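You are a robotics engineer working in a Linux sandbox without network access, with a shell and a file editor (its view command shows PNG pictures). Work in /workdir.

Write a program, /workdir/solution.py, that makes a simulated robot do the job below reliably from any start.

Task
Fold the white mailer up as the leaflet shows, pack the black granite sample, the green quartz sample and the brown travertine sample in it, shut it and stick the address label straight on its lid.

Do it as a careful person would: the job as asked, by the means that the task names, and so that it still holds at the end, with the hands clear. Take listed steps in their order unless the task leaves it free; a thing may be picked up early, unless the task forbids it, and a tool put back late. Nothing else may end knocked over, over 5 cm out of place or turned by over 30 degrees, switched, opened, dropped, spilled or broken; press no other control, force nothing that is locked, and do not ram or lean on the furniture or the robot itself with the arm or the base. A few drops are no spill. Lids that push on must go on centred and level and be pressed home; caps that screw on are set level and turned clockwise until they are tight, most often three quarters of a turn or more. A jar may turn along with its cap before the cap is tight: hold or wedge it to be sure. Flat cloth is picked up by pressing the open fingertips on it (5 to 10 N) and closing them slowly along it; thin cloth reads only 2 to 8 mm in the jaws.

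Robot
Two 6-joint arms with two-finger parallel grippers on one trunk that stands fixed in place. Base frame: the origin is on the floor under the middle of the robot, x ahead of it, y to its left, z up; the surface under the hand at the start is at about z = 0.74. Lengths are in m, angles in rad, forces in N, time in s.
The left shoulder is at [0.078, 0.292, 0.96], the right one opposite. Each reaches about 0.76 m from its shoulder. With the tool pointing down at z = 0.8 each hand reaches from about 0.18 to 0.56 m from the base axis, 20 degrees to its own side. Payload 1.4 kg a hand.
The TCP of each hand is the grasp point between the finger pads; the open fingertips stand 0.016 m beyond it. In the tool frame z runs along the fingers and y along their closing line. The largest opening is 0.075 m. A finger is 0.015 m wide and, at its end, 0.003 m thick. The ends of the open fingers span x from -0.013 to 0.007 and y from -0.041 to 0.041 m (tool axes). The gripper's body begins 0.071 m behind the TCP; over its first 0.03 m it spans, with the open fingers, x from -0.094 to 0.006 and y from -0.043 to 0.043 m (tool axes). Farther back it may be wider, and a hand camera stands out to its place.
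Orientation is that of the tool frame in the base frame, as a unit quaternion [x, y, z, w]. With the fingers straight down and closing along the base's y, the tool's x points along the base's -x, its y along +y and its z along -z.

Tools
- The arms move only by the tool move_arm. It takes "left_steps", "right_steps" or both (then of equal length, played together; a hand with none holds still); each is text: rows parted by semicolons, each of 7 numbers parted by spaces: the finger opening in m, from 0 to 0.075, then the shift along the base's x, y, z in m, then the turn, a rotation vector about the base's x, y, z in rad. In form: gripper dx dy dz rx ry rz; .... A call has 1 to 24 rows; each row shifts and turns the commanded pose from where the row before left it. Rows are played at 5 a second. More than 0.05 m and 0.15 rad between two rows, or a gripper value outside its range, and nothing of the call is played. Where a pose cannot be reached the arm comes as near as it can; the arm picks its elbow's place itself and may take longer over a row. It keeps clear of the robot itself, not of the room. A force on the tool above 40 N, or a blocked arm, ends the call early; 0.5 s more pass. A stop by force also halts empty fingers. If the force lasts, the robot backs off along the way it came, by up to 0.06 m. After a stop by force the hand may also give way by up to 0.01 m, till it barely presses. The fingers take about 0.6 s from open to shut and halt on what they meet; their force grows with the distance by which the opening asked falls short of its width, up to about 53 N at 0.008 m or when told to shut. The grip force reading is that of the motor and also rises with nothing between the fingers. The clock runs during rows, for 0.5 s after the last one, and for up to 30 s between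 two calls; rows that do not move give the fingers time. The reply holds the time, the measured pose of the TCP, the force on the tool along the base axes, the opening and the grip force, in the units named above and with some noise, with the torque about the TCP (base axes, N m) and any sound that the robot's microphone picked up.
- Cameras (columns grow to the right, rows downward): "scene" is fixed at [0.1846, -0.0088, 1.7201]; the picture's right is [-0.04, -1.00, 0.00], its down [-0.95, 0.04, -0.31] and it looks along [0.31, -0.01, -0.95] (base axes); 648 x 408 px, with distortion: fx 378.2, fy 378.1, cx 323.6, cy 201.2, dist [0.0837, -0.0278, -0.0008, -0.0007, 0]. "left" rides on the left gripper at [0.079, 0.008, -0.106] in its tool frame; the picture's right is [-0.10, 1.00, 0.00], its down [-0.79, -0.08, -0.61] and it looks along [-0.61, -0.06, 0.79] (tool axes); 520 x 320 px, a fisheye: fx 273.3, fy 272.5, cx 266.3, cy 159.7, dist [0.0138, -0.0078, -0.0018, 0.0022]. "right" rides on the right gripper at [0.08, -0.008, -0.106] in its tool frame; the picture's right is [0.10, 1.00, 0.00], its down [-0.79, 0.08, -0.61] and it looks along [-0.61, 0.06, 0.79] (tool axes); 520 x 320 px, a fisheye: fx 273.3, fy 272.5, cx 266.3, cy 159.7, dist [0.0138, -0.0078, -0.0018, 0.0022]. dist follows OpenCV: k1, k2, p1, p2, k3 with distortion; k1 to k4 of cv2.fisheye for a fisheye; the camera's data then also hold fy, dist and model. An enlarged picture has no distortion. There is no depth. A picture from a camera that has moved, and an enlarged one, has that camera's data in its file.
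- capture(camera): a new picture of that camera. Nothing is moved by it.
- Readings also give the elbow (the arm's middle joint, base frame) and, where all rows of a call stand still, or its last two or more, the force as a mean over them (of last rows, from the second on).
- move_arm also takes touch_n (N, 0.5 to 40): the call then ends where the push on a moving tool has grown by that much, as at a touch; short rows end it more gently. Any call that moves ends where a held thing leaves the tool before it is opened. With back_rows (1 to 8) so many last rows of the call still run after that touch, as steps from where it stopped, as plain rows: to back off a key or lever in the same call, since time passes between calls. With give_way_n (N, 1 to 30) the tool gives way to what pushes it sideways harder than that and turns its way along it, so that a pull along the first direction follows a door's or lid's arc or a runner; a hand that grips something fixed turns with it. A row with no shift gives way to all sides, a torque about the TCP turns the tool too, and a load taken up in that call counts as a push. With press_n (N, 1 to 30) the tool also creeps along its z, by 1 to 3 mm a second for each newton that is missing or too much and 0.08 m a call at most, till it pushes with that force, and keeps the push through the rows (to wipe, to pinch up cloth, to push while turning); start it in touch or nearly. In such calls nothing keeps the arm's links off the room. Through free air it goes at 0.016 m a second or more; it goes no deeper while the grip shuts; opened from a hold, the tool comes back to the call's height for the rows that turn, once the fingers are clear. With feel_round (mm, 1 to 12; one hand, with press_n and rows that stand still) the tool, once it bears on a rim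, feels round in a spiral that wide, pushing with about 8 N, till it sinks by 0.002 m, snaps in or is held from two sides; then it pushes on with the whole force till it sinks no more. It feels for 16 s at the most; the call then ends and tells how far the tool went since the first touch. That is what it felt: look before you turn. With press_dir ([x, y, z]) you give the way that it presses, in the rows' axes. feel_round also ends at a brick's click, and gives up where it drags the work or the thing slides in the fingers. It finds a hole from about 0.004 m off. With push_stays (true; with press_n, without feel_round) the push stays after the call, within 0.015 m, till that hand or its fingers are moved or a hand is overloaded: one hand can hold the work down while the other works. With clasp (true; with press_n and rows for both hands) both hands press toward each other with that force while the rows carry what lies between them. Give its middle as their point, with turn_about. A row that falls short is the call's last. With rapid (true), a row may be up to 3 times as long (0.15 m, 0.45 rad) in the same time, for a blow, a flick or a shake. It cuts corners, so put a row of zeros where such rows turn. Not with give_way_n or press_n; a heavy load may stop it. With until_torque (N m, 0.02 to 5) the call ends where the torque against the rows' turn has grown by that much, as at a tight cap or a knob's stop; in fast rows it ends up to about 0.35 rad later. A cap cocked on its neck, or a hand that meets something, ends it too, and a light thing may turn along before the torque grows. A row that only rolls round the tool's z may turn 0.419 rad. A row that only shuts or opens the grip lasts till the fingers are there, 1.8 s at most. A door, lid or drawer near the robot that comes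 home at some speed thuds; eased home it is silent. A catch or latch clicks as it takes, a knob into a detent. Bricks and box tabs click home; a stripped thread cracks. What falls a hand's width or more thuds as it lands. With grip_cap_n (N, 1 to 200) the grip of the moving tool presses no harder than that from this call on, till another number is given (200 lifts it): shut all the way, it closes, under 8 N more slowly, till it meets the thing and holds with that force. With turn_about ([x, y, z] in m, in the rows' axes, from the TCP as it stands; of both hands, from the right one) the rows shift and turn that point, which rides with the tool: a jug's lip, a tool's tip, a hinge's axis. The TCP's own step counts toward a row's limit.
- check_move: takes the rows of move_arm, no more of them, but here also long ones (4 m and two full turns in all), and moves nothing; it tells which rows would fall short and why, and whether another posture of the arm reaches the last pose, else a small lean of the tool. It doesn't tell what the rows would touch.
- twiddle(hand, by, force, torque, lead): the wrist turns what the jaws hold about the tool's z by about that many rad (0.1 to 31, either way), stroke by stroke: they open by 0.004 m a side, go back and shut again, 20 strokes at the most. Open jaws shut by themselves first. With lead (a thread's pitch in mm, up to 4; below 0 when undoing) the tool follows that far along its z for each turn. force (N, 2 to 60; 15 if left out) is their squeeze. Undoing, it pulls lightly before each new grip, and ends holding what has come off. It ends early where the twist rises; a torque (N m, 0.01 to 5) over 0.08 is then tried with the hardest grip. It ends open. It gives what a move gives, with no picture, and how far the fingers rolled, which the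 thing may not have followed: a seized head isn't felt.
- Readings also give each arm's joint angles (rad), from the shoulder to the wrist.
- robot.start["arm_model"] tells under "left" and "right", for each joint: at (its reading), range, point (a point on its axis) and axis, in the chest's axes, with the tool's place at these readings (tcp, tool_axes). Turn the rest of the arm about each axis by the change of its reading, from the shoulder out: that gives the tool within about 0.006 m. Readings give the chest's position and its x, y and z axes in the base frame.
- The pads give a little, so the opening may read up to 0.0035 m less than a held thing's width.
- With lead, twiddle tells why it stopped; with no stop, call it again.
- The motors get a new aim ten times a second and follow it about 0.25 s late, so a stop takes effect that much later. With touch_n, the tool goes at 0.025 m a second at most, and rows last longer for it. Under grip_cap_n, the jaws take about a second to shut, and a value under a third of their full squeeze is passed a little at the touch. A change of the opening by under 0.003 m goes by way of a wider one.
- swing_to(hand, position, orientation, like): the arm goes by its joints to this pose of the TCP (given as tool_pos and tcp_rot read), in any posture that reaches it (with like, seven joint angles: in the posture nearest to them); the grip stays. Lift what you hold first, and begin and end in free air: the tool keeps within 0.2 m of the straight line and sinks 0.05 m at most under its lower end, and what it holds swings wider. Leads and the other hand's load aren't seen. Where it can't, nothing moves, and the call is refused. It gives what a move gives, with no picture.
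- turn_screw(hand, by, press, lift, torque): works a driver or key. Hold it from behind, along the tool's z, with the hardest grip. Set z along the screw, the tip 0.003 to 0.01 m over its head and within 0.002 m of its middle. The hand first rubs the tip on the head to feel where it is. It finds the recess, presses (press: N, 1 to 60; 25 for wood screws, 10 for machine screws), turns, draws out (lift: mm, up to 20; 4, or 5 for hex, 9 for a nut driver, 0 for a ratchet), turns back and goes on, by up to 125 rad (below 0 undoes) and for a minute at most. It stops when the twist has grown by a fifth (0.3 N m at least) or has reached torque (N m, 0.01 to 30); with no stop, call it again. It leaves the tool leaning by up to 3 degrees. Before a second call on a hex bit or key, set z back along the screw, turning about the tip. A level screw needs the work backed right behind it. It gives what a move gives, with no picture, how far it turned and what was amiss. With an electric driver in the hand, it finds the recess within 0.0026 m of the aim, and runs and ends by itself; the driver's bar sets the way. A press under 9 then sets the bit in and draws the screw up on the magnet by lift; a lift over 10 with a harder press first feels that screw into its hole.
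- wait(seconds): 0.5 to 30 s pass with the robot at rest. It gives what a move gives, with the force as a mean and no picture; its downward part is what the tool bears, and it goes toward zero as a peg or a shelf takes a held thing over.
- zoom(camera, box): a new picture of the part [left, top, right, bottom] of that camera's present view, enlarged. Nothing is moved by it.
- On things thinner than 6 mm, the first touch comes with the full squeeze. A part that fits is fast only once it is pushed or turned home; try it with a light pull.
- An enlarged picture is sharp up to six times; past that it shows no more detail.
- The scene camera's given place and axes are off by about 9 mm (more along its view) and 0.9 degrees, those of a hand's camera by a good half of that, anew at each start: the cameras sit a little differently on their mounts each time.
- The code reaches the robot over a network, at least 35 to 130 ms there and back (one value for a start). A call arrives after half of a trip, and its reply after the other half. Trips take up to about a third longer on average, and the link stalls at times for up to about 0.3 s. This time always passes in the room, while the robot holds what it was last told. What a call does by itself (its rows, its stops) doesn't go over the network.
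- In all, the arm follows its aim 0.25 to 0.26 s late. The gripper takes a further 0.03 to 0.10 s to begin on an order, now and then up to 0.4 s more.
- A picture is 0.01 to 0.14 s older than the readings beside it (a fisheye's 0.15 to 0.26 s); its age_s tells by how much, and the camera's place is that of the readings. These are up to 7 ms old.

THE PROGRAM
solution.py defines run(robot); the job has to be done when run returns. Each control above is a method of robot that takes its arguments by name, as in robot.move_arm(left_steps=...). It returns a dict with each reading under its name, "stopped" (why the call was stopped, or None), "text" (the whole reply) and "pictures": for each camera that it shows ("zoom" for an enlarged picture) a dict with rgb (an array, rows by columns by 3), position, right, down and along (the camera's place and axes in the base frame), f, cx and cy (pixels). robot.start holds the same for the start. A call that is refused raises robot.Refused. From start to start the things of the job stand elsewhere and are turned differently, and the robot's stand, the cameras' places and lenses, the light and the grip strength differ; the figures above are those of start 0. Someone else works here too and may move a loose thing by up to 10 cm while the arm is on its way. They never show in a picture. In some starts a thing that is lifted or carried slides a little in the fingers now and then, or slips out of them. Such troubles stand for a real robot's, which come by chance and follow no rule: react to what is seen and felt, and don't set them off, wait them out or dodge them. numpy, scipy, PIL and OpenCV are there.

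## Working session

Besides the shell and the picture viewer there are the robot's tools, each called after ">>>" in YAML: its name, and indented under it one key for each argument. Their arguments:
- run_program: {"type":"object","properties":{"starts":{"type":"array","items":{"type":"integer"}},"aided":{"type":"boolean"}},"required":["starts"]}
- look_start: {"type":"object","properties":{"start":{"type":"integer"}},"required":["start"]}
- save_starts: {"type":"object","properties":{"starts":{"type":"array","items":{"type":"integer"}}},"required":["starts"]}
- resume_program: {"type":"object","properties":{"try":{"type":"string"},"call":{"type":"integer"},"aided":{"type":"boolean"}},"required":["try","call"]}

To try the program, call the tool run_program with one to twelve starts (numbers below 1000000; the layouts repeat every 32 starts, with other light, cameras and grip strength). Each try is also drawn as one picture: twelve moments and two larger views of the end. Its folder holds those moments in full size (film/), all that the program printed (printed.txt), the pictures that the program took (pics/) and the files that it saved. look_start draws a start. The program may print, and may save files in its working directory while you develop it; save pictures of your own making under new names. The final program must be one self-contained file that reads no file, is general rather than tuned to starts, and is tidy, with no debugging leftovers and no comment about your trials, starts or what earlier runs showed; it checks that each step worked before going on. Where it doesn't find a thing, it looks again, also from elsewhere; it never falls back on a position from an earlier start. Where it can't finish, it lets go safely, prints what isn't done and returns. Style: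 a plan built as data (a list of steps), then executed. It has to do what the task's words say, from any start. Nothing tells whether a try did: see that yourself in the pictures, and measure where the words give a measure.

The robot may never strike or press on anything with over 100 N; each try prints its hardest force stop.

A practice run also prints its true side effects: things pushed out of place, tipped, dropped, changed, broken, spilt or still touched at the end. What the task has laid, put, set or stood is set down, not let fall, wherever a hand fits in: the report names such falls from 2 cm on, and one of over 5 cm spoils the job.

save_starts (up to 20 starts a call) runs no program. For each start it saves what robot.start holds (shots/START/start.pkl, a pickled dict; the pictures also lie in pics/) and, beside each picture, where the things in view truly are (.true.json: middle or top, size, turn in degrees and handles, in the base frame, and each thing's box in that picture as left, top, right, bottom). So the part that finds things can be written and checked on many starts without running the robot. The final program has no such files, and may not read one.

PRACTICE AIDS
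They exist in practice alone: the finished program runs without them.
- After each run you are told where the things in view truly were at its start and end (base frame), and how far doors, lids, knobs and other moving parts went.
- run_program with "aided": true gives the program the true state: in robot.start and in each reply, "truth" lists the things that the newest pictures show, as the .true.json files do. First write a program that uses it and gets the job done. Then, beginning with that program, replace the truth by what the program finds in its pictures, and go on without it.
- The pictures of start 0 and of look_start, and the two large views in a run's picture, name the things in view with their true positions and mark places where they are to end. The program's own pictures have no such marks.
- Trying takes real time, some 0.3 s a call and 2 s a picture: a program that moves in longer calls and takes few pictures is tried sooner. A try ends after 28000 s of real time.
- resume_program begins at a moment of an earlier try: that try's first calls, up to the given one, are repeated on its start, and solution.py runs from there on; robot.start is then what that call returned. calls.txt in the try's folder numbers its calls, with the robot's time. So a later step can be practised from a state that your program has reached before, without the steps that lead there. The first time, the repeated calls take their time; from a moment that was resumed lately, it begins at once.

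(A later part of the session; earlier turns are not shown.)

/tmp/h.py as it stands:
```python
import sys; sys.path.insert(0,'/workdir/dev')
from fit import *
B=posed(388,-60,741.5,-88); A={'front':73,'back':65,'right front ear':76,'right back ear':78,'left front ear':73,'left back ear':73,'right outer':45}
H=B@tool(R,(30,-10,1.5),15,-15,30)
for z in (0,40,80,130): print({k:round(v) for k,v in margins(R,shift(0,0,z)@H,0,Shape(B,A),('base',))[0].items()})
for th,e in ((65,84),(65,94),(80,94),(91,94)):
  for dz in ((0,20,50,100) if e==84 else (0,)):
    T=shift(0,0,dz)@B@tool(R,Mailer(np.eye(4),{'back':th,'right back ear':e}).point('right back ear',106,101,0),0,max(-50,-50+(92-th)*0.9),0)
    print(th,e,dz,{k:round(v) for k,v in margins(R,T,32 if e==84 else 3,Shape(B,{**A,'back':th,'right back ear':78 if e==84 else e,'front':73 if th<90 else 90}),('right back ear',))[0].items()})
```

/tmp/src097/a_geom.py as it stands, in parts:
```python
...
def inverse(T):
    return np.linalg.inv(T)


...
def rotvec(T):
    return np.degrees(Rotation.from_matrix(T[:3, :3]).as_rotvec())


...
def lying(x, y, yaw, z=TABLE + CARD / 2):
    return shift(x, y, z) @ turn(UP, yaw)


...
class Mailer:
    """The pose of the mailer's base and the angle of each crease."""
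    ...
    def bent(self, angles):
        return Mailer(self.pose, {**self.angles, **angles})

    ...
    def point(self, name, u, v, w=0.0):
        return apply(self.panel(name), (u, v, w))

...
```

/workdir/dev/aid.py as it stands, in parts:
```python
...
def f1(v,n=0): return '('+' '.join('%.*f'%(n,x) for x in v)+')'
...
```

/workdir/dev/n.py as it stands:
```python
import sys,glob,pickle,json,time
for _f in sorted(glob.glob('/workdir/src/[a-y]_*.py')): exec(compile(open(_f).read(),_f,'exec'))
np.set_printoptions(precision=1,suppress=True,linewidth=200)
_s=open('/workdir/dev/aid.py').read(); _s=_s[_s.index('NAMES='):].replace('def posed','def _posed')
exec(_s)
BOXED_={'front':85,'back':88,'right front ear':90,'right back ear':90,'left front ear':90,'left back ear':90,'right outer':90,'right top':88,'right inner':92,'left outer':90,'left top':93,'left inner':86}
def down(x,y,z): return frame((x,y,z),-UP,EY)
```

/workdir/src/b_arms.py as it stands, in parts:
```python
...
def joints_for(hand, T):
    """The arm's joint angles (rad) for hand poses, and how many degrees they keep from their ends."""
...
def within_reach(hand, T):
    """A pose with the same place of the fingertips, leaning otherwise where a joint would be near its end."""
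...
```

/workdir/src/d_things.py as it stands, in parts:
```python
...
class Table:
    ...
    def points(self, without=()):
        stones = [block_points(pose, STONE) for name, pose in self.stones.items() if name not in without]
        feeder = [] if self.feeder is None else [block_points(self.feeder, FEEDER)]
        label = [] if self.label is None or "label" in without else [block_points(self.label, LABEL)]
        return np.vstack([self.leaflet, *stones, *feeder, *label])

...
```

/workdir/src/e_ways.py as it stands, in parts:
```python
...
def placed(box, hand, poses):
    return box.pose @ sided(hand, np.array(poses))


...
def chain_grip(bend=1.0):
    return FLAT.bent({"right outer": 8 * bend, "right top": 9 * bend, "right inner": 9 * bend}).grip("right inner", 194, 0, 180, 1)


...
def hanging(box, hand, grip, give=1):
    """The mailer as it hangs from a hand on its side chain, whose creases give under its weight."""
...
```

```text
truly, parts that move: white mailer right inner wall turns from 90 (shut) to 0 (open) degrees: 0 at the start, -3.5 to 108.6 on the way, 96.4 at the end; white mailer right wall top turns from 90 (shut) to 0 (open) degrees: 0 at the start, -4 to 98.6 on the way, 83 at the end; white mailer left inner wall turns from 90 (shut) to 0 (open) degrees: 0 at the start, -21.8 to 111.7 on the way, 89.6 at the end; white mailer right outer wall turns from 90 (shut) to 0 (open) degrees: -0 at the start, -8.5 to 91.6 on the way, 89.6 at the end; white mailer right back ear turns from 90 (shut) to 0 (open) degrees: 0 at the start, 0 to 136 on the way, 89.5 at the end; white mailer left front ear turns from 90 (shut) to 0 (open) degrees: -0 at the start, -0 to 156.7 on the way, 89.4 at the end; white mailer left wall top turns from 90 (shut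) to 0 (open) degrees: 0 at the start, -14.8 to 97.6 on the way, 89.9 at the end; white mailer right lid wing turns from 90 (shut) to 0 (open) degrees: 0 at the start, 0 to 1.3 on the way, 1 at the end

start 22: the program ran to its end; ended at 1034 s after 624 calls; force stops 0; side effects: none; picture: runs/099_start22/film.png
truly, at the start (base frame, m): white mailer middle [0.349, -0.029, 0.741], turned -84.0 degrees; black granite sample middle [0.231, 0.171, 0.748], turned 36.0 degrees; white mailer inside top [0.353, -0.029, 0.743], turned -84.0 degrees; green quartz sample middle [0.439, 0.231, 0.748], turned -71.0 degrees; brown travertine sample middle [0.586, 0.187, 0.748], turned -57.0 degrees; address label middle [0.467, -0.244, 0.8], turned -115.0 degrees; white mailer left inner wall middle [0.327, 0.172, 0.741], turned to 0.0 degrees (shut 90.0, open 0.0); white mailer left wall top middle [0.331, 0.132, 0.741], turned to 0.0 degrees (shut 90.0, open 0.0); white mailer left outer wall middle [0.336, 0.091, 0.741], turned to -0.0 degrees (shut 90.0, open 0.0); white mailer left back ear middle [0.427, 0.084, 0.741], turned to 0.0 degrees (shut 90.0, open 0.0); white mailer left front ear middle [0.248, 0.064, 0.741], turned to -0.0 degrees (shut 90.0, open 0.0); white mailer right front ear middle [0.271, -0.142, 0.741], turned to -0.0 degrees (shut 90.0, open 0.0); white mailer front wall middle [0.258, -0.039, 0.741], turned to -0.0 degrees (shut 90.0, open 0.0); white mailer left lid wing middle [0.517, 0.09, 0.741], turned to 0.0 degrees (shut 90.0, open 0.0); white mailer right outer wall middle [0.362, -0.149, 0.741], turned to -0.0 degrees (shut 90.0, open 0.0); white mailer right wall top middle [0.367, -0.19, 0.741], turned to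 0.0 degrees (shut 90.0, open 0.0)
truly, at the end (base frame, m): white mailer middle [0.444, 0.065, 0.741], turned -86.0 degrees; address label middle [0.44, 0.045, 0.815], turned -86.0 degrees; label feeder middle [0.5, -0.259, 0.77], turned -115.0 degrees; white mailer left wall top middle [0.438, 0.145, 0.817], turned to 87.4 degrees (shut 90.0, open 0.0); white mailer left front ear middle [0.404, 0.143, 0.78], turned to 89.4 degrees (shut 90.0, open 0.0); white mailer left outer wall middle [0.438, 0.149, 0.779], turned to 89.6 degrees (shut 90.0, open 0.0); white mailer left inner wall middle [0.438, 0.142, 0.78], turned to 92.1 degrees (shut 90.0, open 0.0); white mailer left lid wing middle [0.447, 0.138, 0.786], turned to 89.2 degrees (shut 90.0, open 0.0); white mailer left back ear middle [0.47, 0.148, 0.779], turned to 89.5 degrees (shut 90.0, open 0.0); white mailer front wall middle [0.386, 0.061, 0.778], turned to 83.4 degrees (shut 90.0, open 0.0); white mailer tuck flap middle [0.396, 0.062, 0.778], turned to 82.7 degrees (shut 90.0, open 0.0); white mailer lid middle [0.45, 0.066, 0.814], turned to 96.4 degrees (shut 90.0, open 0.0)
truly, parts that move: white mailer left inner wall turns from 90 (shut) to 0 (open) degrees: 0 at the start, -11.3 to 110.6 on the way, 92.1 at the end; white mailer left wall top turns from 90 (shut) to 0 (open) degrees: 0 at the start, -10.8 to 89.6 on the way, 87.4 at the end; white mailer left outer wall turns from 90 (shut) to 0 (open) degrees: -0 at the start, -7.4 to 90.4 on the way, 89.6 at the end; white mailer left back ear turns from 90 (shut) to 0 (open) degrees: 0 at the start, -1.5 to 151.7 on the way, 89.5 at the end; white mailer left front ear turns from 90 (shut) to 0 (open) degrees: -0 at the start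, -0 to 154.5 on the way, 89.4 at the end; white mailer right front ear turns from 90 (shut) to 0 (open) degrees: -0 at the start, -0.2 to 136.3 on the way, 89.4 at the end; white mailer front wall turns from 90 (shut) to 0 (open) degrees: -0 at the start, -0 to 134.5 on the way, 83.4 at the end; white mailer left lid wing turns from 90 (shut) to 0 (open) degrees: 0 at the start, 0 to 89.7 on the way, 89.2 at the end

start 23: the program ran to its end; ended at 40 s after 33 calls; force stops 0; side effects: none; picture: runs/099_start23/film.png
truly, at the start (base frame, m): white mailer middle [0.386, -0.008, 0.741], turned -112.0 degrees; black granite sample middle [0.331, 0.189, 0.748], turned 120.0 degrees; white mailer inside top [0.39, -0.009, 0.743], turned -112.0 degrees; green quartz sample middle [0.425, 0.258, 0.748], turned 86.0 degrees; brown travertine sample middle [0.596, 0.222, 0.748], turned 155.0 degrees; address label middle [0.602, -0.274, 0.8], turned -94.0 degrees; white mailer left front ear middle [0.342, 0.123, 0.741], turned to -0.0 degrees (shut 90.0, open 0.0); white mailer left wall top middle [0.448, 0.142, 0.741], turned to 0.0 degrees (shut 90.0, open 0.0); white mailer left outer wall middle [0.432, 0.104, 0.741], turned to -0.0 degrees (shut 90.0, open 0.0); white mailer left inner wall middle [0.463, 0.179, 0.741], turned to 0.0 degrees (shut 90.0, open 0.0); white mailer front wall middle [0.302, 0.027, 0.741], turned to -0.0 degrees (shut 90.0, open 0.0); white mailer left back ear middle [0.509, 0.054, 0.741], turned to 0.0 degrees (shut 90.0, open 0.0); white mailer back wall middle [0.471, -0.043, 0.741], turned to -0.0 degrees (shut 90.0, open 0.0); white mailer right front ear middle [0.263, -0.07, 0.741], turned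 to -0.0 degrees (shut 90.0, open 0.0); white mailer left lid wing middle [0.591, 0.016, 0.741], turned to 0.0 degrees (shut 90.0, open 0.0); white mailer right inner wall middle [0.309, -0.195, 0.741], turned to 0.0 degrees (shut 90.0, open 0.0)
truly, at the end (base frame, m): white mailer middle [0.386, -0.008, 0.741], turned -112.0 degrees; black granite sample middle [0.331, 0.189, 0.748], turned 120.0 degrees; white mailer inside top [0.39, -0.009, 0.743], turned -112.0 degrees; green quartz sample middle [0.425, 0.258, 0.748], turned 86.0 degrees; brown travertine sample middle [0.596, 0.222, 0.748], turned 155.0 degrees; address label middle [0.602, -0.274, 0.8], turned -94.0 degrees; white mailer right inner wall middle [0.309, -0.195, 0.741], turned to 0.0 degrees (shut 90.0, open 0.0); white mailer right wall top middle [0.325, -0.158, 0.741], turned to 0.0 degrees (shut 90.0, open 0.0)
truly, parts that move: white mailer left front ear turns from 90 (shut) to 0 (open) degrees: -0 at the start, -0 to -0 on the way, -0 at the end; white mailer left wall top turns from 90 (shut) to 0 (open) degrees: 0 at the start, 0 to 0 on the way, 0 at the end; white mailer left outer wall turns from 90 (shut) to 0 (open) degrees: -0 at the start, -0 to -0 on the way, -0 at the end; white mailer left inner wall turns from 90 (shut) to 0 (open) degrees: 0 at the start, 0 to 0 on the way, 0 at the end; white mailer front wall turns from 90 (shut) to 0 (open) degrees: -0 at the start, -0 to -0 on the way, -0 at the end; white mailer left back ear turns from 90 (shut) to 0 (open) degrees: 0 at the start, 0 to 0 on the way, 0 at the end; white mailer back wall turns from 90 (shut) to 0 (open) degrees: -0 at the start, -0 to -0 on the way, -0 at the end; white mailer right front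 ear turns from 90 (shut) to 0 (open) degrees: -0 at the start, -0 to -0 on the way, -0 at the end

start 24: the program ran to its end; ended at 964 s after 616 calls; force stops 0; side effects: none; picture: runs/099_start24/film.png
truly, at the start (base frame, m): white mailer middle [0.435, 0.068, 0.741], turned -106.0 degrees; black granite sample middle [0.539, 0.314, 0.748], turned 67.0 degrees; white mailer inside top [0.439, 0.066, 0.743], turned -106.0 degrees; green quartz sample middle [0.399, 0.267, 0.748], turned 136.0 degrees; brown travertine sample middle [0.586, 0.221, 0.748], turned -13.0 degrees; address label middle [0.621, -0.183, 0.8], turned -115.0 degrees; white mailer right front ear middle [0.32, -0.007, 0.741], turned to -0.0 degrees (shut 90.0, open 0.0); white mailer right outer wall middle [0.401, -0.049, 0.741], turned to -0.0 degrees (shut 90.0, open 0.0); white mailer right wall top middle [0.39, -0.088, 0.741], turned to 0.0 degrees (shut 90.0, open 0.0); white mailer right inner wall middle [0.379, -0.126, 0.741], turned to 0.0 degrees (shut 90.0, open 0.0); white mailer front wall middle [0.348, 0.093, 0.741], turned to -0.0 degrees (shut 90.0, open 0.0); white mailer right back ear middle [0.493, -0.057, 0.741], turned to 0.0 degrees (shut 90.0, open 0.0); white mailer left front ear middle [0.378, 0.193, 0.741], turned to -0.0 degrees (shut 90.0, open 0.0); white mailer back wall middle [0.523, 0.042, 0.741], turned to -0.0 degrees (shut 90.0, open 0.0); white mailer left outer wall middle [0.469, 0.184, 0.741], turned to -0.0 degrees (shut 90.0, open 0.0); white mailer right lid wing middle [0.581, -0.079, 0.741], turned to 0.0 degrees (shut 90.0, open 0.0)
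truly, at the end (base frame, m): white mailer middle [0.436, 0.058, 0.741], turned -79.0 degrees; address label middle [0.439, 0.041, 0.815], turned -78.0 degrees; white mailer left wall top middle [0.42, 0.137, 0.817], turned to 90.2 degrees (shut 90.0, open 0.0); white mailer left front ear middle [0.387, 0.13, 0.78], turned to 89.4 degrees (shut 90.0, open 0.0); white mailer left outer wall middle [0.419, 0.14, 0.779], turned to 89.6 degrees (shut 90.0, open 0.0); white mailer left inner wall middle [0.421, 0.133, 0.78], turned to 89.3 degrees (shut 90.0, open 0.0); white mailer left lid wing middle [0.43, 0.131, 0.786], turned to 89.2 degrees (shut 90.0, open 0.0); white mailer left back ear middle [0.452, 0.143, 0.779], turned to 89.4 degrees (shut 90.0, open 0.0); white mailer lid middle [0.443, 0.059, 0.814], turned to 96.6 degrees (shut 90.0, open 0.0); white mailer front wall middle [0.379, 0.047, 0.778], turned to 83.8 degrees (shut 90.0, open 0.0); white mailer tuck flap middle [0.389, 0.048, 0.778], turned to 82.5 degrees (shut 90.0, open 0.0)
truly, parts that move: white mailer right front ear turns from 90 (shut) to 0 (open) degrees: -0 at the start, -0 to 138.1 on the way, 89.4 at the end; white mailer right outer wall turns from 90 (shut) to 0 (open) degrees: -0 at the start, -6.8 to 90.8 on the way, 89.6 at the end; white mailer right wall top turns from 90 (shut) to 0 (open) degrees: 0 at the start, -11.1 to 99.3 on the way, 89.5 at the end; white mailer right inner wall turns from 90 (shut) to 0 (open) degrees: 0 at the start, -12.1 to 110.7 on the way, 89.9 at the end; white mailer front wall turns from 90 (shut) to 0 (open) degrees: -0 at the start, -0 to 131.8 on the way, 83.8 at the end; white mailer right back ear turns from 90 (shut) to 0 (open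) degrees: 0 at the start, -1.2 to 136 on the way, 89.4 at the end; white mailer left front ear turns from 90 (shut) to 0 (open) degrees: -0 at the start, -0 to 157.2 on the way, 89.4 at the end; white mailer back wall turns from 90 (shut) to 0 (open) degrees: -0 at the start, -0.7 to 127.5 on the way, 86 at the end

start 25: the program ran to its end; ended at 1047 s after 654 calls; force stops 0; side effects: none; picture: runs/099_start25/film.png
truly, at the start (base frame, m): white mailer middle [0.33, 0.023, 0.741], turned -72.0 degrees; black granite sample middle [0.48, 0.351, 0.748], turned -161.0 degrees; white mailer inside top [0.334, 0.024, 0.743], turned -72.0 degrees; green quartz sample middle [0.6, 0.329, 0.748], turned -64.0 degrees; brown travertine sample middle [0.3, 0.364, 0.748], turned -65.0 degrees; address label middle [0.54, -0.237, 0.8], turned -70.0 degrees; white mailer right front ear middle [0.277, -0.104, 0.741], turned to -0.0 degrees (shut 90.0, open 0.0); white mailer front wall middle [0.244, -0.005, 0.741], turned to -0.0 degrees (shut 90.0, open 0.0); white mailer right outer wall middle [0.368, -0.092, 0.741], turned to -0.0 degrees (shut 90.0, open 0.0); white mailer right wall top middle [0.38, -0.131, 0.741], turned to 0.0 degrees (shut 90.0, open 0.0); white mailer right inner wall middle [0.392, -0.169, 0.741], turned to 0.0 degrees (shut 90.0, open 0.0); white mailer left front ear middle [0.213, 0.094, 0.741], turned to -0.0 degrees (shut 90.0, open 0.0); white mailer right back ear middle [0.448, -0.048, 0.741], turned to 0.0 degrees (shut 90.0, open 0.0); white mailer left inner wall middle [0.269, 0.215, 0.741], turned to 0.0 degrees (shut 90.0, open 0.0); white mailer back wall middle [0.418, 0.051, 0.741], turned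 to -0.0 degrees (shut 90.0, open 0.0); white mailer left wall top middle [0.281, 0.177, 0.741], turned to 0.0 degrees (shut 90.0, open 0.0)
truly, at the end (base frame, m): white mailer middle [0.435, 0.06, 0.741], turned -87.0 degrees; address label middle [0.432, 0.04, 0.815], turned -87.0 degrees; white mailer left wall top middle [0.431, 0.14, 0.817], turned to 88.8 degrees (shut 90.0, open 0.0); white mailer left front ear middle [0.4, 0.138, 0.778], turned to 89.5 degrees (shut 90.0, open 0.0); white mailer left outer wall middle [0.431, 0.143, 0.779], turned to 89.6 degrees (shut 90.0, open 0.0); white mailer left inner wall middle [0.431, 0.136, 0.78], turned to 90.7 degrees (shut 90.0, open 0.0); white mailer left lid wing middle [0.439, 0.132, 0.786], turned to 89.2 degrees (shut 90.0, open 0.0); white mailer left back ear middle [0.463, 0.141, 0.779], turned to 89.5 degrees (shut 90.0, open 0.0); label feeder middle [0.574, -0.225, 0.77], turned -70.0 degrees; white mailer front wall middle [0.381, 0.056, 0.779], turned to 88.6 degrees (shut 90.0, open 0.0); white mailer tuck flap middle [0.387, 0.057, 0.778], turned to 83.5 degrees (shut 90.0, open 0.0); white mailer lid middle [0.441, 0.06, 0.814], turned to 95.8 degrees (shut 90.0, open 0.0)
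truly, parts that move: white mailer right front ear turns from 90 (shut) to 0 (open) degrees: -0 at the start, -0 to 138.2 on the way, 89.5 at the end; white mailer front wall turns from 90 (shut) to 0 (open) degrees: -0 at the start, -0 to 132.7 on the way, 88.6 at the end; white mailer right outer wall turns from 90 (shut) to 0 (open) degrees: -0 at the start, -7 to 91.7 on the way, 89.7 at the end; white mailer right wall top turns from 90 (shut) to 0 (open) degrees: 0 at the start, -11.4 to 81.3 on the way, 80.4 at the end; white mailer right inner wall turns from 90 (shut) to 0 (open) degrees: 0 at the start, -12.1 to 112.3 on the way, 99 at the end; white mailer left front ear turns from 90 (shut) to 0 (open) degrees: -0 at the start, -0 to 162.9 on the way, 89.5 at the end; white mailer right back ear turns from 90 (shut) to 0 (open) degrees: 0 at the start, -1.4 to 139.2 on the way, 89.5 at the end; white mailer left inner wall turns from 90 (shut) to 0 (open) degrees: 0 at the start, 0 to 111.4 on the way, 90.7 at the end

start 26: the program ran to its end; ended at 980 s after 610 calls; force stops 0; side effects: none; picture: runs/099_start26/film.png
truly, at the start (base frame, m): white mailer middle [0.432, 0.056, 0.741], turned -97.0 degrees; black granite sample middle [0.332, 0.25, 0.748], turned 49.0 degrees; white mailer inside top [0.436, 0.055, 0.743], turned -97.0 degrees; green quartz sample middle [0.392, 0.352, 0.748], turned -6.0 degrees; brown travertine sample middle [0.491, 0.37, 0.748], turned 154.0 degrees; address label middle [0.593, -0.209, 0.8], turned -79.0 degrees; white mailer left front ear middle [0.356, 0.171, 0.741], turned to -0.0 degrees (shut 90.0, open 0.0); white mailer right front ear middle [0.329, -0.036, 0.741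], turned to -0.0 degrees (shut 90.0, open 0.0); white mailer left wall top middle [0.452, 0.217, 0.741], turned to 0.0 degrees (shut 90.0, open 0.0); white mailer left inner wall middle [0.458, 0.256, 0.741], turned to 0.0 degrees (shut 90.0, open 0.0); white mailer left outer wall middle [0.447, 0.176, 0.741], turned to -0.0 degrees (shut 90.0, open 0.0); white mailer front wall middle [0.341, 0.068, 0.741], turned to 0.0 degrees (shut 90.0, open 0.0); white mailer right outer wall middle [0.416, -0.064, 0.741], turned to -0.0 degrees (shut 90.0, open 0.0); white mailer right wall top middle [0.411, -0.105, 0.741], turned to 0.0 degrees (shut 90.0, open 0.0); white mailer right inner wall middle [0.406, -0.144, 0.741], turned to 0.0 degrees (shut 90.0, open 0.0); white mailer left back ear middle [0.534, 0.148, 0.741], turned to 0.0 degrees (shut 90.0, open 0.0)
truly, at the end (base frame, m): white mailer middle [0.441, 0.063, 0.741], turned -86.0 degrees; address label middle [0.441, 0.044, 0.815], turned -84.0 degrees; white mailer left wall top middle [0.436, 0.143, 0.817], turned to 84.3 degrees (shut 90.0, open 0.0); white mailer left front ear middle [0.402, 0.141, 0.78], turned to 89.4 degrees (shut 90.0, open 0.0); white mailer left outer wall middle [0.435, 0.146, 0.779], turned to 89.6 degrees (shut 90.0, open 0.0); white mailer left inner wall middle [0.436, 0.139, 0.78], turned to 95.2 degrees (shut 90.0, open 0.0); white mailer left lid wing middle [0.448, 0.136, 0.786], turned to 89.2 degrees (shut 90.0, open 0.0); white mailer left back ear middle [0.469, 0.145, 0.78], turned to 89.4 degrees (shut 90.0, open 0.0); white mailer front wall middle [0.384, 0.059, 0.778], turned to 84.6 degrees (shut 90.0, open 0.0); white mailer tuck flap middle [0.394,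 0.06, 0.778], turned to 80.2 degrees (shut 90.0, open 0.0); white mailer lid middle [0.451, 0.063, 0.814], turned to 98.6 degrees (shut 90.0, open 0.0)
truly, parts that move: white mailer left front ear turns from 90 (shut) to 0 (open) degrees: -0 at the start, -0 to 156.7 on the way, 89.4 at the end; white mailer right front ear turns from 90 (shut) to 0 (open) degrees: -0 at the start, -0.2 to 137.7 on the way, 89.4 at the end; white mailer left wall top turns from 90 (shut) to 0 (open) degrees: 0 at the start, 0 to 95.4 on the way, 84.3 at the end; white mailer left inner wall turns from 90 (shut) to 0 (open) degrees: 0 at the start, 0 to 111.2 on the way, 95.2 at the end; white mailer left outer wall turns from 90 (shut) to 0 (open) degrees: -0 at the start, -0 to 90.5 on the way, 89.6 at the end; white mailer front wall turns from 90 (shut) to 0 (open) degrees: 0 at the start, -1.8 to 128.7 on the way, 84.6 at the end; white mailer right outer wall turns from 90 (shut) to 0 (open) degrees: -0 at the start, -12.7 to 91.9 on the way, 89.6 at the end; white mailer right wall top turns from 90 (shut) to 0 (open) degrees: 0 at the start, -11.6 to 97.6 on the way, 84.3 at the end

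start 27: the program ran to its end; ended at 1107 s after 650 calls; force stops 0; side effects: none; picture: runs/099_start27/film.png
truly, at the start (base frame, m): white mailer middle [0.443, -0.024, 0.741], turned -106.0 degrees; black granite sample middle [0.39, 0.256, 0.748], turned 143.0 degrees; white mailer inside top [0.447, -0.025, 0.743], turned -106.0 degrees; green quartz sample middle [0.375, 0.166, 0.748], turned 105.0 degrees; brown travertine sample middle [0.595, 0.26, 0.748], turned -138.0 degrees; address label middle [0.617, -0.262, 0.8], turned -79.0 degrees; white mailer right front ear middle [0.327, -0.098, 0.741], turned to -0.0 degrees (shut 90.0, open 0.0); white mailer left front ear middle [0.386, 0.101, 0.741], turned to -0.0 degrees (shut 90.0, open 0.0); white mailer right outer wall middle [0.409, -0.14, 0.741], turned to -0.0 degrees (shut 90.0, open 0.0); white mailer front wall middle [0.355, 0.002, 0.741], turned to -0.0 degrees (shut 90.0, open 0.0); white mailer right wall top middle [0.397, -0.179, 0.741], turned to 0.0 degrees (shut 90.0, open 0.0); white mailer right inner wall middle [0.386, -0.218, 0.741], turned to 0.0 degrees (shut 90.0, open 0.0); white mailer left wall top middle [0.489, 0.131, 0.741], turned to 0.0 degrees (shut 90.0, open 0.0); white mailer left inner wall middle [0.5, 0.17, 0.741], turned to 0.0 degrees (shut 90.0, open 0.0); white mailer left outer wall middle [0.477, 0.092, 0.741], turned to -0.0 degrees (shut 90.0, open 0.0); white mailer right back ear middle [0.5, -0.149, 0.741], turned to 0.0 degrees (shut 90.0, open 0.0)
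truly, at the end (base frame, m): white mailer middle [0.438, 0.069, 0.741], turned -86.0 degrees; address label middle [0.438, 0.046, 0.815], turned -84.0 degrees; white mailer left wall top middle [0.432, 0.149, 0.817], turned to 87.2 degrees (shut 90.0, open 0.0); white mailer left front ear middle [0.399, 0.146, 0.779], turned to 89.4 degrees (shut 90.0, open 0.0); white mailer left outer wall middle [0.432, 0.152, 0.779], turned to 89.6 degrees (shut 90.0, open 0.0); white mailer left inner wall middle [0.433, 0.145, 0.78], turned to 92.3 degrees (shut 90.0, open 0.0); white mailer left lid wing middle [0.443, 0.142, 0.786], turned to 89.2 degrees (shut 90.0, open 0.0); white mailer left back ear middle [0.465, 0.151, 0.78], turned to 89.4 degrees (shut 90.0, open 0.0); white mailer front wall middle [0.381, 0.064, 0.779], turned to 85.3 degrees (shut 90.0, open 0.0); white mailer tuck flap middle [0.391, 0.065, 0.778], turned to 81.5 degrees (shut 90.0, open 0.0); white mailer lid middle [0.446, 0.069, 0.814], turned to 97.5 degrees (shut 90.0, open 0.0)
truly, parts that move: white mailer right front ear turns from 90 (shut) to 0 (open) degrees: -0 at the start, -3.7 to 138.6 on the way, 89.4 at the end; white mailer left front ear turns from 90 (shut) to 0 (open) degrees: -0 at the start, -0.1 to 160.9 on the way, 89.4 at the end; white mailer right outer wall turns from 90 (shut) to 0 (open) degrees: -0 at the start, -6.7 to 90.3 on the way, 89.6 at the end; white mailer front wall turns from 90 (shut) to 0 (open) degrees: -0 at the start, -0.3 to 130.8 on the way, 85.3 at the end; white mailer right wall top turns from 90 (shut) to 0 (open) degrees: 0 at the start, -11.7 to 96.6 on the way, 86.5 at the end; white mailer right inner wall turns from 90 (shut) to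 0 (open) degrees: 0 at the start, -12.8 to 106.4 on the way, 92.9 at the end; white mailer left wall top turns from 90 (shut) to 0 (open) degrees: 0 at the start, 0 to 96 on the way, 87.2 at the end; white mailer left inner wall turns from 90 (shut) to 0 (open) degrees: 0 at the start, 0 to 112.1 on the way, 92.3 at the end
```

```bash
cd /workdir; rm -rf /tmp/src099; cp -r src /tmp/src099; grep -E 'TROUBLE|DONE' runs/099_start*/log.txt | sed 's/runs.099_start//; s/.log.txt//' | cut -c1-210; grep -c SHORT runs/099_start*/log.txt | sed 's/runs.099_start//; s/.log.txt//' | tr '\n' ' '
```

```text
16:[241 411s] TROUBLE the mailer is not in sight fold_ends:193 set_down:183 look:55 require:11
16:[253 422s] TROUBLE the mailer is not in sight survey:147 look:55 require:11
16:[264 422s] TROUBLE the mailer is not in sight survey:147 look:55 require:11
17:[412 692s] TROUBLE the left hand has missed the brown travertine sample pack_stone:198 pick_stone:70 grip:308
17:[643 1024s] TROUBLE the label does not lie straight on the lid smooth_label:217 require:11
17:[692 1082s] TROUBLE the label does not lie straight on the lid smooth_label:217 require:11
17:[739 1141s] TROUBLE the label does not lie straight on the lid smooth_label:217 require:11
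18:[636 1021s] DONE
19:[613 993s] DONE
20:[64 100s] TROUBLE a pose is out of reach clear_stones:161 park_stone:118 pick_stone:64 land:293 touch:287 lift:260 go:254 move:63 move:229
20:[79 128s] TROUBLE a pose is out of reach clear_stones:161 park_stone:118 pick_stone:64 land:293 touch:287 lift:260 go:254 move:63 move:229
20:[94 157s] TROUBLE a pose is out of reach clear_stones:161 park_stone:118 pick_stone:64 land:293 touch:287 lift:260 go:254 move:63 move:229
21:[172 234s] TROUBLE a pose is out of reach fold_ends:188 take_up:114 lift:260 go:254 move:63 move:229
21:[432 715s] TROUBLE the black granite sample cannot be gripped pack_stone:198 pick_stone:49 require:11
21:[435 715s] TROUBLE the black granite sample cannot be gripped pack_stone:198 pick_stone:49 require:11
21:[438 715s] TROUBLE the black granite sample cannot be gripped pack_stone:198 pick_stone:49 require:11
22:[624 1033s] DONE
23:[10 12s] TROUBLE a sample is not in sight survey:150 find_stones:139 require:11
23:[21 24s] TROUBLE a sample is not in sight survey:150 find_stones:139 require:11
23:[32 37s] TROUBLE a sample is not in sight survey:150 find_stones:139 require:11
24:[616 963s] DONE
25:[402 687s] TROUBLE the left hand has missed the green quartz sample pack_stone:198 pick_stone:70 grip:308
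25:[654 1046s] DONE
26:[341 600s] TROUBLE the left hand has missed the black granite sample pack_stone:198 pick_stone:70 grip:308
26:[610 980s] DONE
27:[349 643s] TROUBLE the sample has met something on its way down pack_stone:197 park_stone:120 set_stone:82
27:[650 1106s] DONE
16:1 17:0 18:0 19:0 20:9 21:2 22:0 23:0 24:0 25:1 26:0 27:0 
```

```bash
cd /workdir; show(){ awk -v a=$2 -v b=$3 '{n=substr($1,2)+0} n>=a&&n<=b' runs/099_start$1/log.txt | cut -c1-190; }; grep 'table (' runs/099_start16/log.txt; show 16 222 242
```

```text
[57 88s] table (172 -300) (883 417) leaflet 644 carrier left stuck [] slide 2 start(350 -30 -90) twist(-20 -40 0) topple(310 -30 4) sides(375 135 -85) br>l15(575 308) gr>l30(623 380) bl>l30(239 -268)
[222 356s]     R (376 -188 1022) d (1 -1 1 0 0 0) F (1 1 -2) g40.0
[222 356s]   T  (415 -40 966) (-67 31 41) front=79 LO=-6 LT=-11 LI=-20 RO=-5
[223 360s]     R (279 -440 918) d (-1 0 -2 -0 -0 1) F (-0 1 -0) g40.0
[223 360s]   T  (415 -40 966) (-67 31 41) front=79 LO=-6 LT=-11 LI=-20 RO=-5?
[224 365s]     L (298 136 1115) d (-1 0 2 -0 -1 1) F (2 -0 0) g2.0
[224 365s]   T  (260 -19 1011) (-66 -41 54) front=79 LO=-5 LT=-8 LI=-16 RO=-5?
[225 366s]     L (298 136 1113) d (-0 -0 1 -0 0 -0) F (-3 -2 -2) g2.0
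[225 366s]   T  (258 -18 1010) (-67 -42 55) front=79 LO=-5 LT=-8 LI=-16 RO=-5?
[227 373s]     L (355 157 848) d (0 -0 5 -1 -1 1) F (2 2 -2) g2.0
[227 373s]   T  (373 -33 827) (89 -38 170) front=79 back=124 lid=10 LO=2 LT=3 LI=-3 LBE=-3 RO=-5?
[229 394s]     L (265 138 1033) d (-0 -0 0 -0 0 -0) F (-2 -2 -1) g2.0
[229 394s]   T  (242 -28 942) (-71 -38 43) front=79 back=60 LO=-3 LT=-6 LI=-13 LBE=-2 RO=-5?
[231 401s]     L (355 324 1128) d (-3 -0 2 1 2 0) F (-2 -3 -3) g2.0
[231 401s]   T  (476 263 993) (-109 46 89) front=79 back=69 LO=-4 LT=-5 LI=-12 RO=-5?
[232 406s]     L (356 321 785) d (-2 -3 9 -1 2 -0) F (-2 -1 2) g2.0
[232 406s]   T  (379 133 788) (-83 0 -7) front=79 back=68 LT=14 LI=17 RO=-5? RT=-33 RI=-14
[233 407s]     L (357 324 767) d (-1 -1 0 -0 0 -0) F (-1 -1 1) g2.0
[233 407s]   T  (379 137 786) (-83 2 -13) front=79 back=68 LO=2 LT=14 LI=22 RO=-5? RT=-40 RI=-14
[234 409s]     L (355 378 765) d (2 -1 -2 -0 -1 -0) F (-2 -2 2) g44.5
[234 409s]   T  (384 99 803) (-84 -0 31) front=79 back=67 LO=-2 LI=4 RO=-135 RT=-16
[235 411s]     L (356 381 850) d (3 2 -7 1 -1 -0) F (2 4 -1) g44.5
[235 411s]   T  (386 83 829) (-84 0 46) front=79 back=67 LO=-2 LI=4 RO=-115 RT=-16
[241 411s] look l 0.21 FAILED (386 83 -84) front=79 back=67 LO=-2 LI=4 RO=-115 RT=-16 | err (-11 52 -1) front:-2 back:-7 RO:+115 RT:+17 8.3s
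[241 411s] TROUBLE the mailer is not in sight fold_ends:193 set_down:183 look:55 require:11
[241 411s]     L (356 381 850) d (3 2 -7 1 -1 -0) F (2 4 -1) g44.5
[241 411s]     R (279 -440 918) d (-1 0 -2 -0 -0 0) F (0 0 0) g40.0
[241 411s]   T  (386 83 829) (-84 0 46) front=79 back=67 LO=-2 LI=4 RO=-115 RT=-16
```

View /workdir/runs/099_start16/film.png

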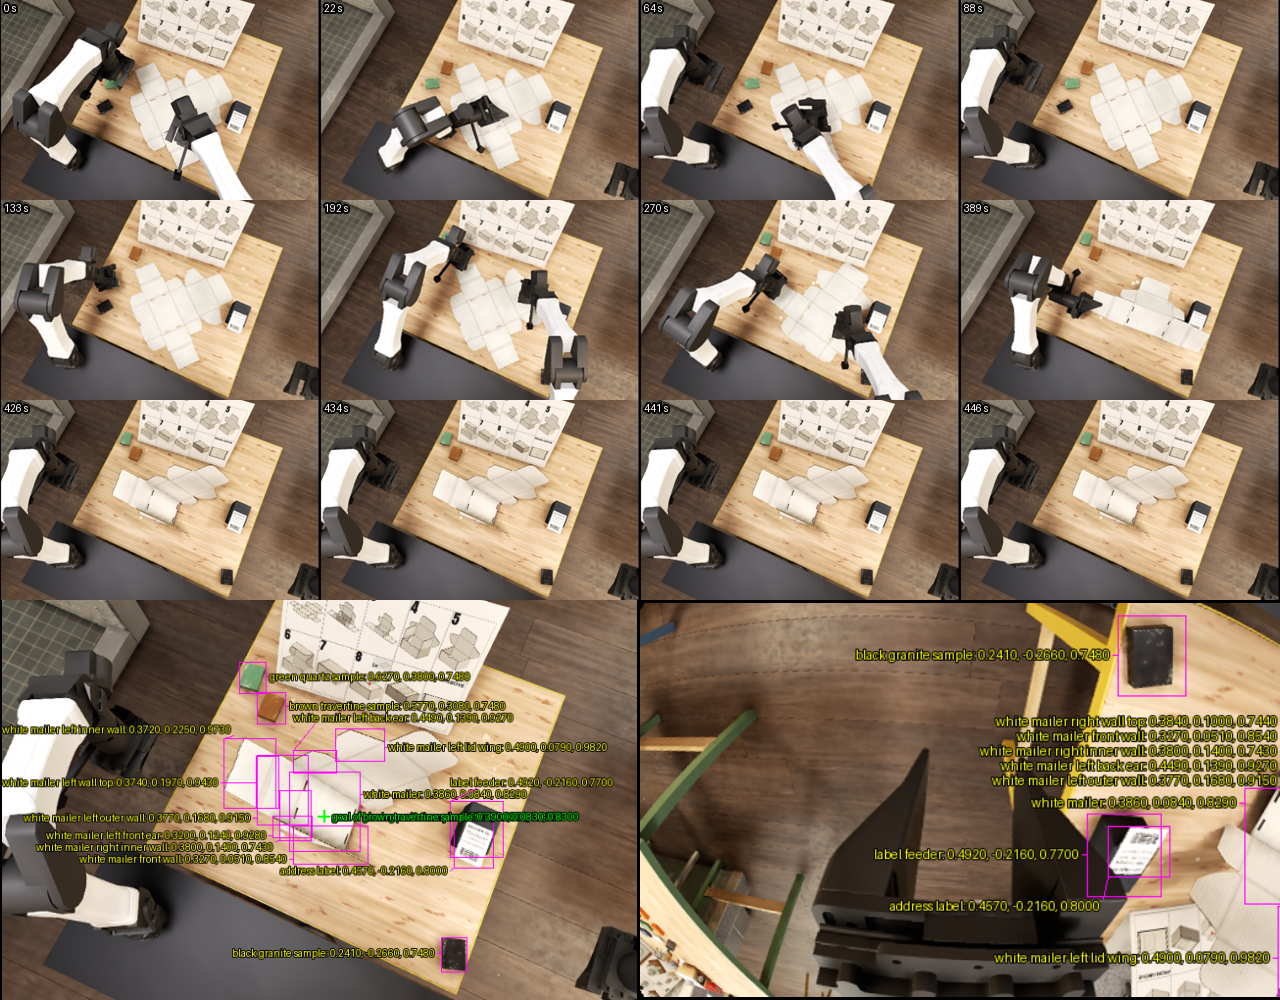

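```bash
cd /workdir/dev; cat > /tmp/q.py <<'E'
from n import *
box=FLAT.bent(STANDING)
for hand,pl in ((L,(375,135,-85)),(L,(375,60,-90)),(L,(405,-45,-90)),(R,(360,195,-90)),(R,(375,-45,-90)),(R,(390,-150,-90))):
    T=placed(Mailer(lying(*pl)),hand,chain_grip()); print(hand,pl)
    for h in (0,90,170,250,300,370):
        P=up(h,T); W=within_reach(hand,P); B=hanging(box,hand,W); e=B.point(OTHER[hand]+' inner',-SIDE[hand]*237,0)
        print('  ',h,'spare %.0f'%joints_for(hand,P)[1],f1(np.degrees(joints_for(hand,P)[0])),'turn',f1(rotvec(W@inverse(P))),'end',f1(e-W[:3,3]),'z %.0f'%(B.points()[:,2].min()-TABLE))
E
python3 /tmp/q.py 2>&1 || PYTHONPATH=. python3 /tmp/q.py; cd ..; for s in 17 18 19 21 22 24 25 26 27; do grep -h 'table (' runs/099_start$s/log.txt | tail -1 | cut -c1-230; done
```

```text
Traceback (most recent call last):
  File "/tmp/q.py", line 1, in <module>
    from n import *
ModuleNotFoundError: No module named 'n'
[57 76s] table (220 -447) (928 270) leaflet 714 carrier left stuck [] slide 2 start(370 -90 -90) twist(20 0 0) topple(325 0 8) sides(375 -75 -90) gr>l15(527 212)
[58 84s] table (220 -348) (928 369) leaflet 714 carrier right stuck [] slide 2 start(390 30 -96) twist(20 0 0) topple(325 -30 -20) sides(390 60 -95) gr>l15(515 320) bl>l30(599 320) br>l30(623 200)
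[58 83s] table (220 -453) (931 267) leaflet 700 carrier left stuck [] slide 2 start(390 -90 -90) twist(20 0 0) topple(340 -30 0) sides(375 -45 -90) gr>r30(623 -304)
[186 248s] table (205 -306) (922 432) leaflet 672 carrier left stuck [] slide 0 start(353 -0 -90) twist(20 0 0) topple(310 -15 4) sides(375 135 -85)
[56 80s] table (175 -399) (874 321) leaflet 644 carrier left stuck ['brown travertine sample'] slide 2 start(350 -30 -90) twist(20 40 0) topple(325 -30 0) sides(375 120 -85) gr>l15(551 272)
[57 73s] table (316 -348) (1024 372) leaflet 812 carrier right stuck [] slide 0 start(432 69 -106) twist(20 0 0) topple(340 0 -8) sides(390 -60 -95) bl>l15(587 320) gr>l0(383 284)
[56 79s] table (217 -297) (925 423) leaflet 714 carrier right stuck [] slide 2 start(370 90 -90) twist(20 0 0) topple(310 -15 -16) sides(375 75 -90)
[58 75s] table (262 -294) (970 426) leaflet 742 carrier right stuck [] slide 0 start(425 60 -97) twist(20 40 0) topple(325 -15 -12) sides(405 90 -90) gr>l15(563 368) bl>l30(623 248)
[57 78s] table (319 -399) (1027 318) leaflet 812 carrier right stuck [] slide 0 start(443 -25 -106) twist(20 -40 0) topple(385 -60 -20) sides(390 135 -90) bl>l30(647 188) gr>r30(515 -280)Traceback (most recent call last):
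  File "/tmp/q.py", line 1, in <module>
    from n import *
  File "/workdir/dev/n.py", line 2, in <module>
    for _f in sorted(glob.glob('/workdir/src/[a-y]_*.py')): exec(compile(open(_f).read(),_f,'exec'))
                                                            ~~~~^^^^^^^^^^^^^^^^^^^^^^^^^^^^^^^^^^^^
  File "/workdir/src/a_geom.py", line 8, in <module>
    import cv2
ModuleNotFoundError: No module named 'cv2'
```

```bash
cd /workdir && ls src dev && wc -l src/*.py && cat dev/build.sh && cat solution.py && grep TROUBLE runs/099_start*/log.txt | cut -c1-200
```

```text
dev:
__pycache__
a_old.py
aid.py
b_old.py
build.sh
bx.py
c_old.py
cal.py
cal2.py
cal3.py
cal4.py
dry.py
e1.py
ed.py
fast.py
fit.py
fs.py
gather.py
geo.py
h.py
kin.py
lay.py
lays.py
lib0.py
lk.py
lr.py
map.py
mon.py
mont.py
n.py
ov.py
pl.py
plan.py
q1.py
rp.py
s025.py
s027.py
s030.py
s032.py
s034.py
s040.py
s042.py
s044.py
s047.py
s051.py
s055.py
s056.py
s059.py
s064.py
s067.py
s068.py
s071.py
s074.py
s075.py
s076.py
s079.py
s081.py
s083.py
se.py
see.py
sup.py
sup.sh
t1.py
t2.py
vs.py
vs2.py
vt.py
vv.py
x1.py
xp.py

src:
a_geom.py
b_arms.py
c_eyes.py
d_things.py
e_ways.py
f_job.py
g_places.py
h_stones.py
i_fold.py
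j_lid.py
y_plan.py
   215 src/a_geom.py
   312 src/b_arms.py
   436 src/c_eyes.py
   148 src/d_things.py
   188 src/e_ways.py
   162 src/f_job.py
   158 src/g_places.py
   202 src/h_stones.py
   376 src/i_fold.py
   217 src/j_lid.py
    39 src/y_plan.py
  2453 total
#!/bin/bash
cat /workdir/src/[a-y]_*.py > /workdir/${1:-solution.py}
import sys; sys.path.insert(0,'/workdir/dev')
from h import *
run=runner(PLAN,tries=3)
runs/099_start16/log.txt:[241 411s] TROUBLE the mailer is not in sight fold_ends:193 set_down:183 look:55 require:11
runs/099_start16/log.txt:[253 422s] TROUBLE the mailer is not in sight survey:147 look:55 require:11
runs/099_start16/log.txt:[264 422s] TROUBLE the mailer is not in sight survey:147 look:55 require:11
runs/099_start17/log.txt:[412 692s] TROUBLE the left hand has missed the brown travertine sample pack_stone:198 pick_stone:70 grip:308
runs/099_start17/log.txt:[643 1024s] TROUBLE the label does not lie straight on the lid smooth_label:217 require:11
runs/099_start17/log.txt:[692 1082s] TROUBLE the label does not lie straight on the lid smooth_label:217 require:11
runs/099_start17/log.txt:[739 1141s] TROUBLE the label does not lie straight on the lid smooth_label:217 require:11
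runs/099_start20/log.txt:[64 100s] TROUBLE a pose is out of reach clear_stones:161 park_stone:118 pick_stone:64 land:293 touch:287 lift:260 go:254 move:63 move:229
runs/099_start20/log.txt:[79 128s] TROUBLE a pose is out of reach clear_stones:161 park_stone:118 pick_stone:64 land:293 touch:287 lift:260 go:254 move:63 move:229
runs/099_start20/log.txt:[94 157s] TROUBLE a pose is out of reach clear_stones:161 park_stone:118 pick_stone:64 land:293 touch:287 lift:260 go:254 move:63 move:229
runs/099_start21/log.txt:[172 234s] TROUBLE a pose is out of reach fold_ends:188 take_up:114 lift:260 go:254 move:63 move:229
runs/099_start21/log.txt:[432 715s] TROUBLE the black granite sample cannot be gripped pack_stone:198 pick_stone:49 require:11
runs/099_start21/log.txt:[435 715s] TROUBLE the black granite sample cannot be gripped pack_stone:198 pick_stone:49 require:11
runs/099_start21/log.txt:[438 715s] TROUBLE the black granite sample cannot be gripped pack_stone:198 pick_stone:49 require:11
runs/099_start23/log.txt:[10 12s] TROUBLE a sample is not in sight survey:150 find_stones:139 require:11
runs/099_start23/log.txt:[21 24s] TROUBLE a sample is not in sight survey:150 find_stones:139 require:11
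runs/099_start23/log.txt:[32 37s] TROUBLE a sample is not in sight survey:150 find_stones:139 require:11
runs/099_start25/log.txt:[402 687s] TROUBLE the left hand has missed the green quartz sample pack_stone:198 pick_stone:70 grip:308
runs/099_start26/log.txt:[341 600s] TROUBLE the left hand has missed the black granite sample pack_stone:198 pick_stone:70 grip:308
runs/099_start27/log.txt:[349 643s] TROUBLE the sample has met something on its way down pack_stone:197 park_stone:120 set_stone:82
```

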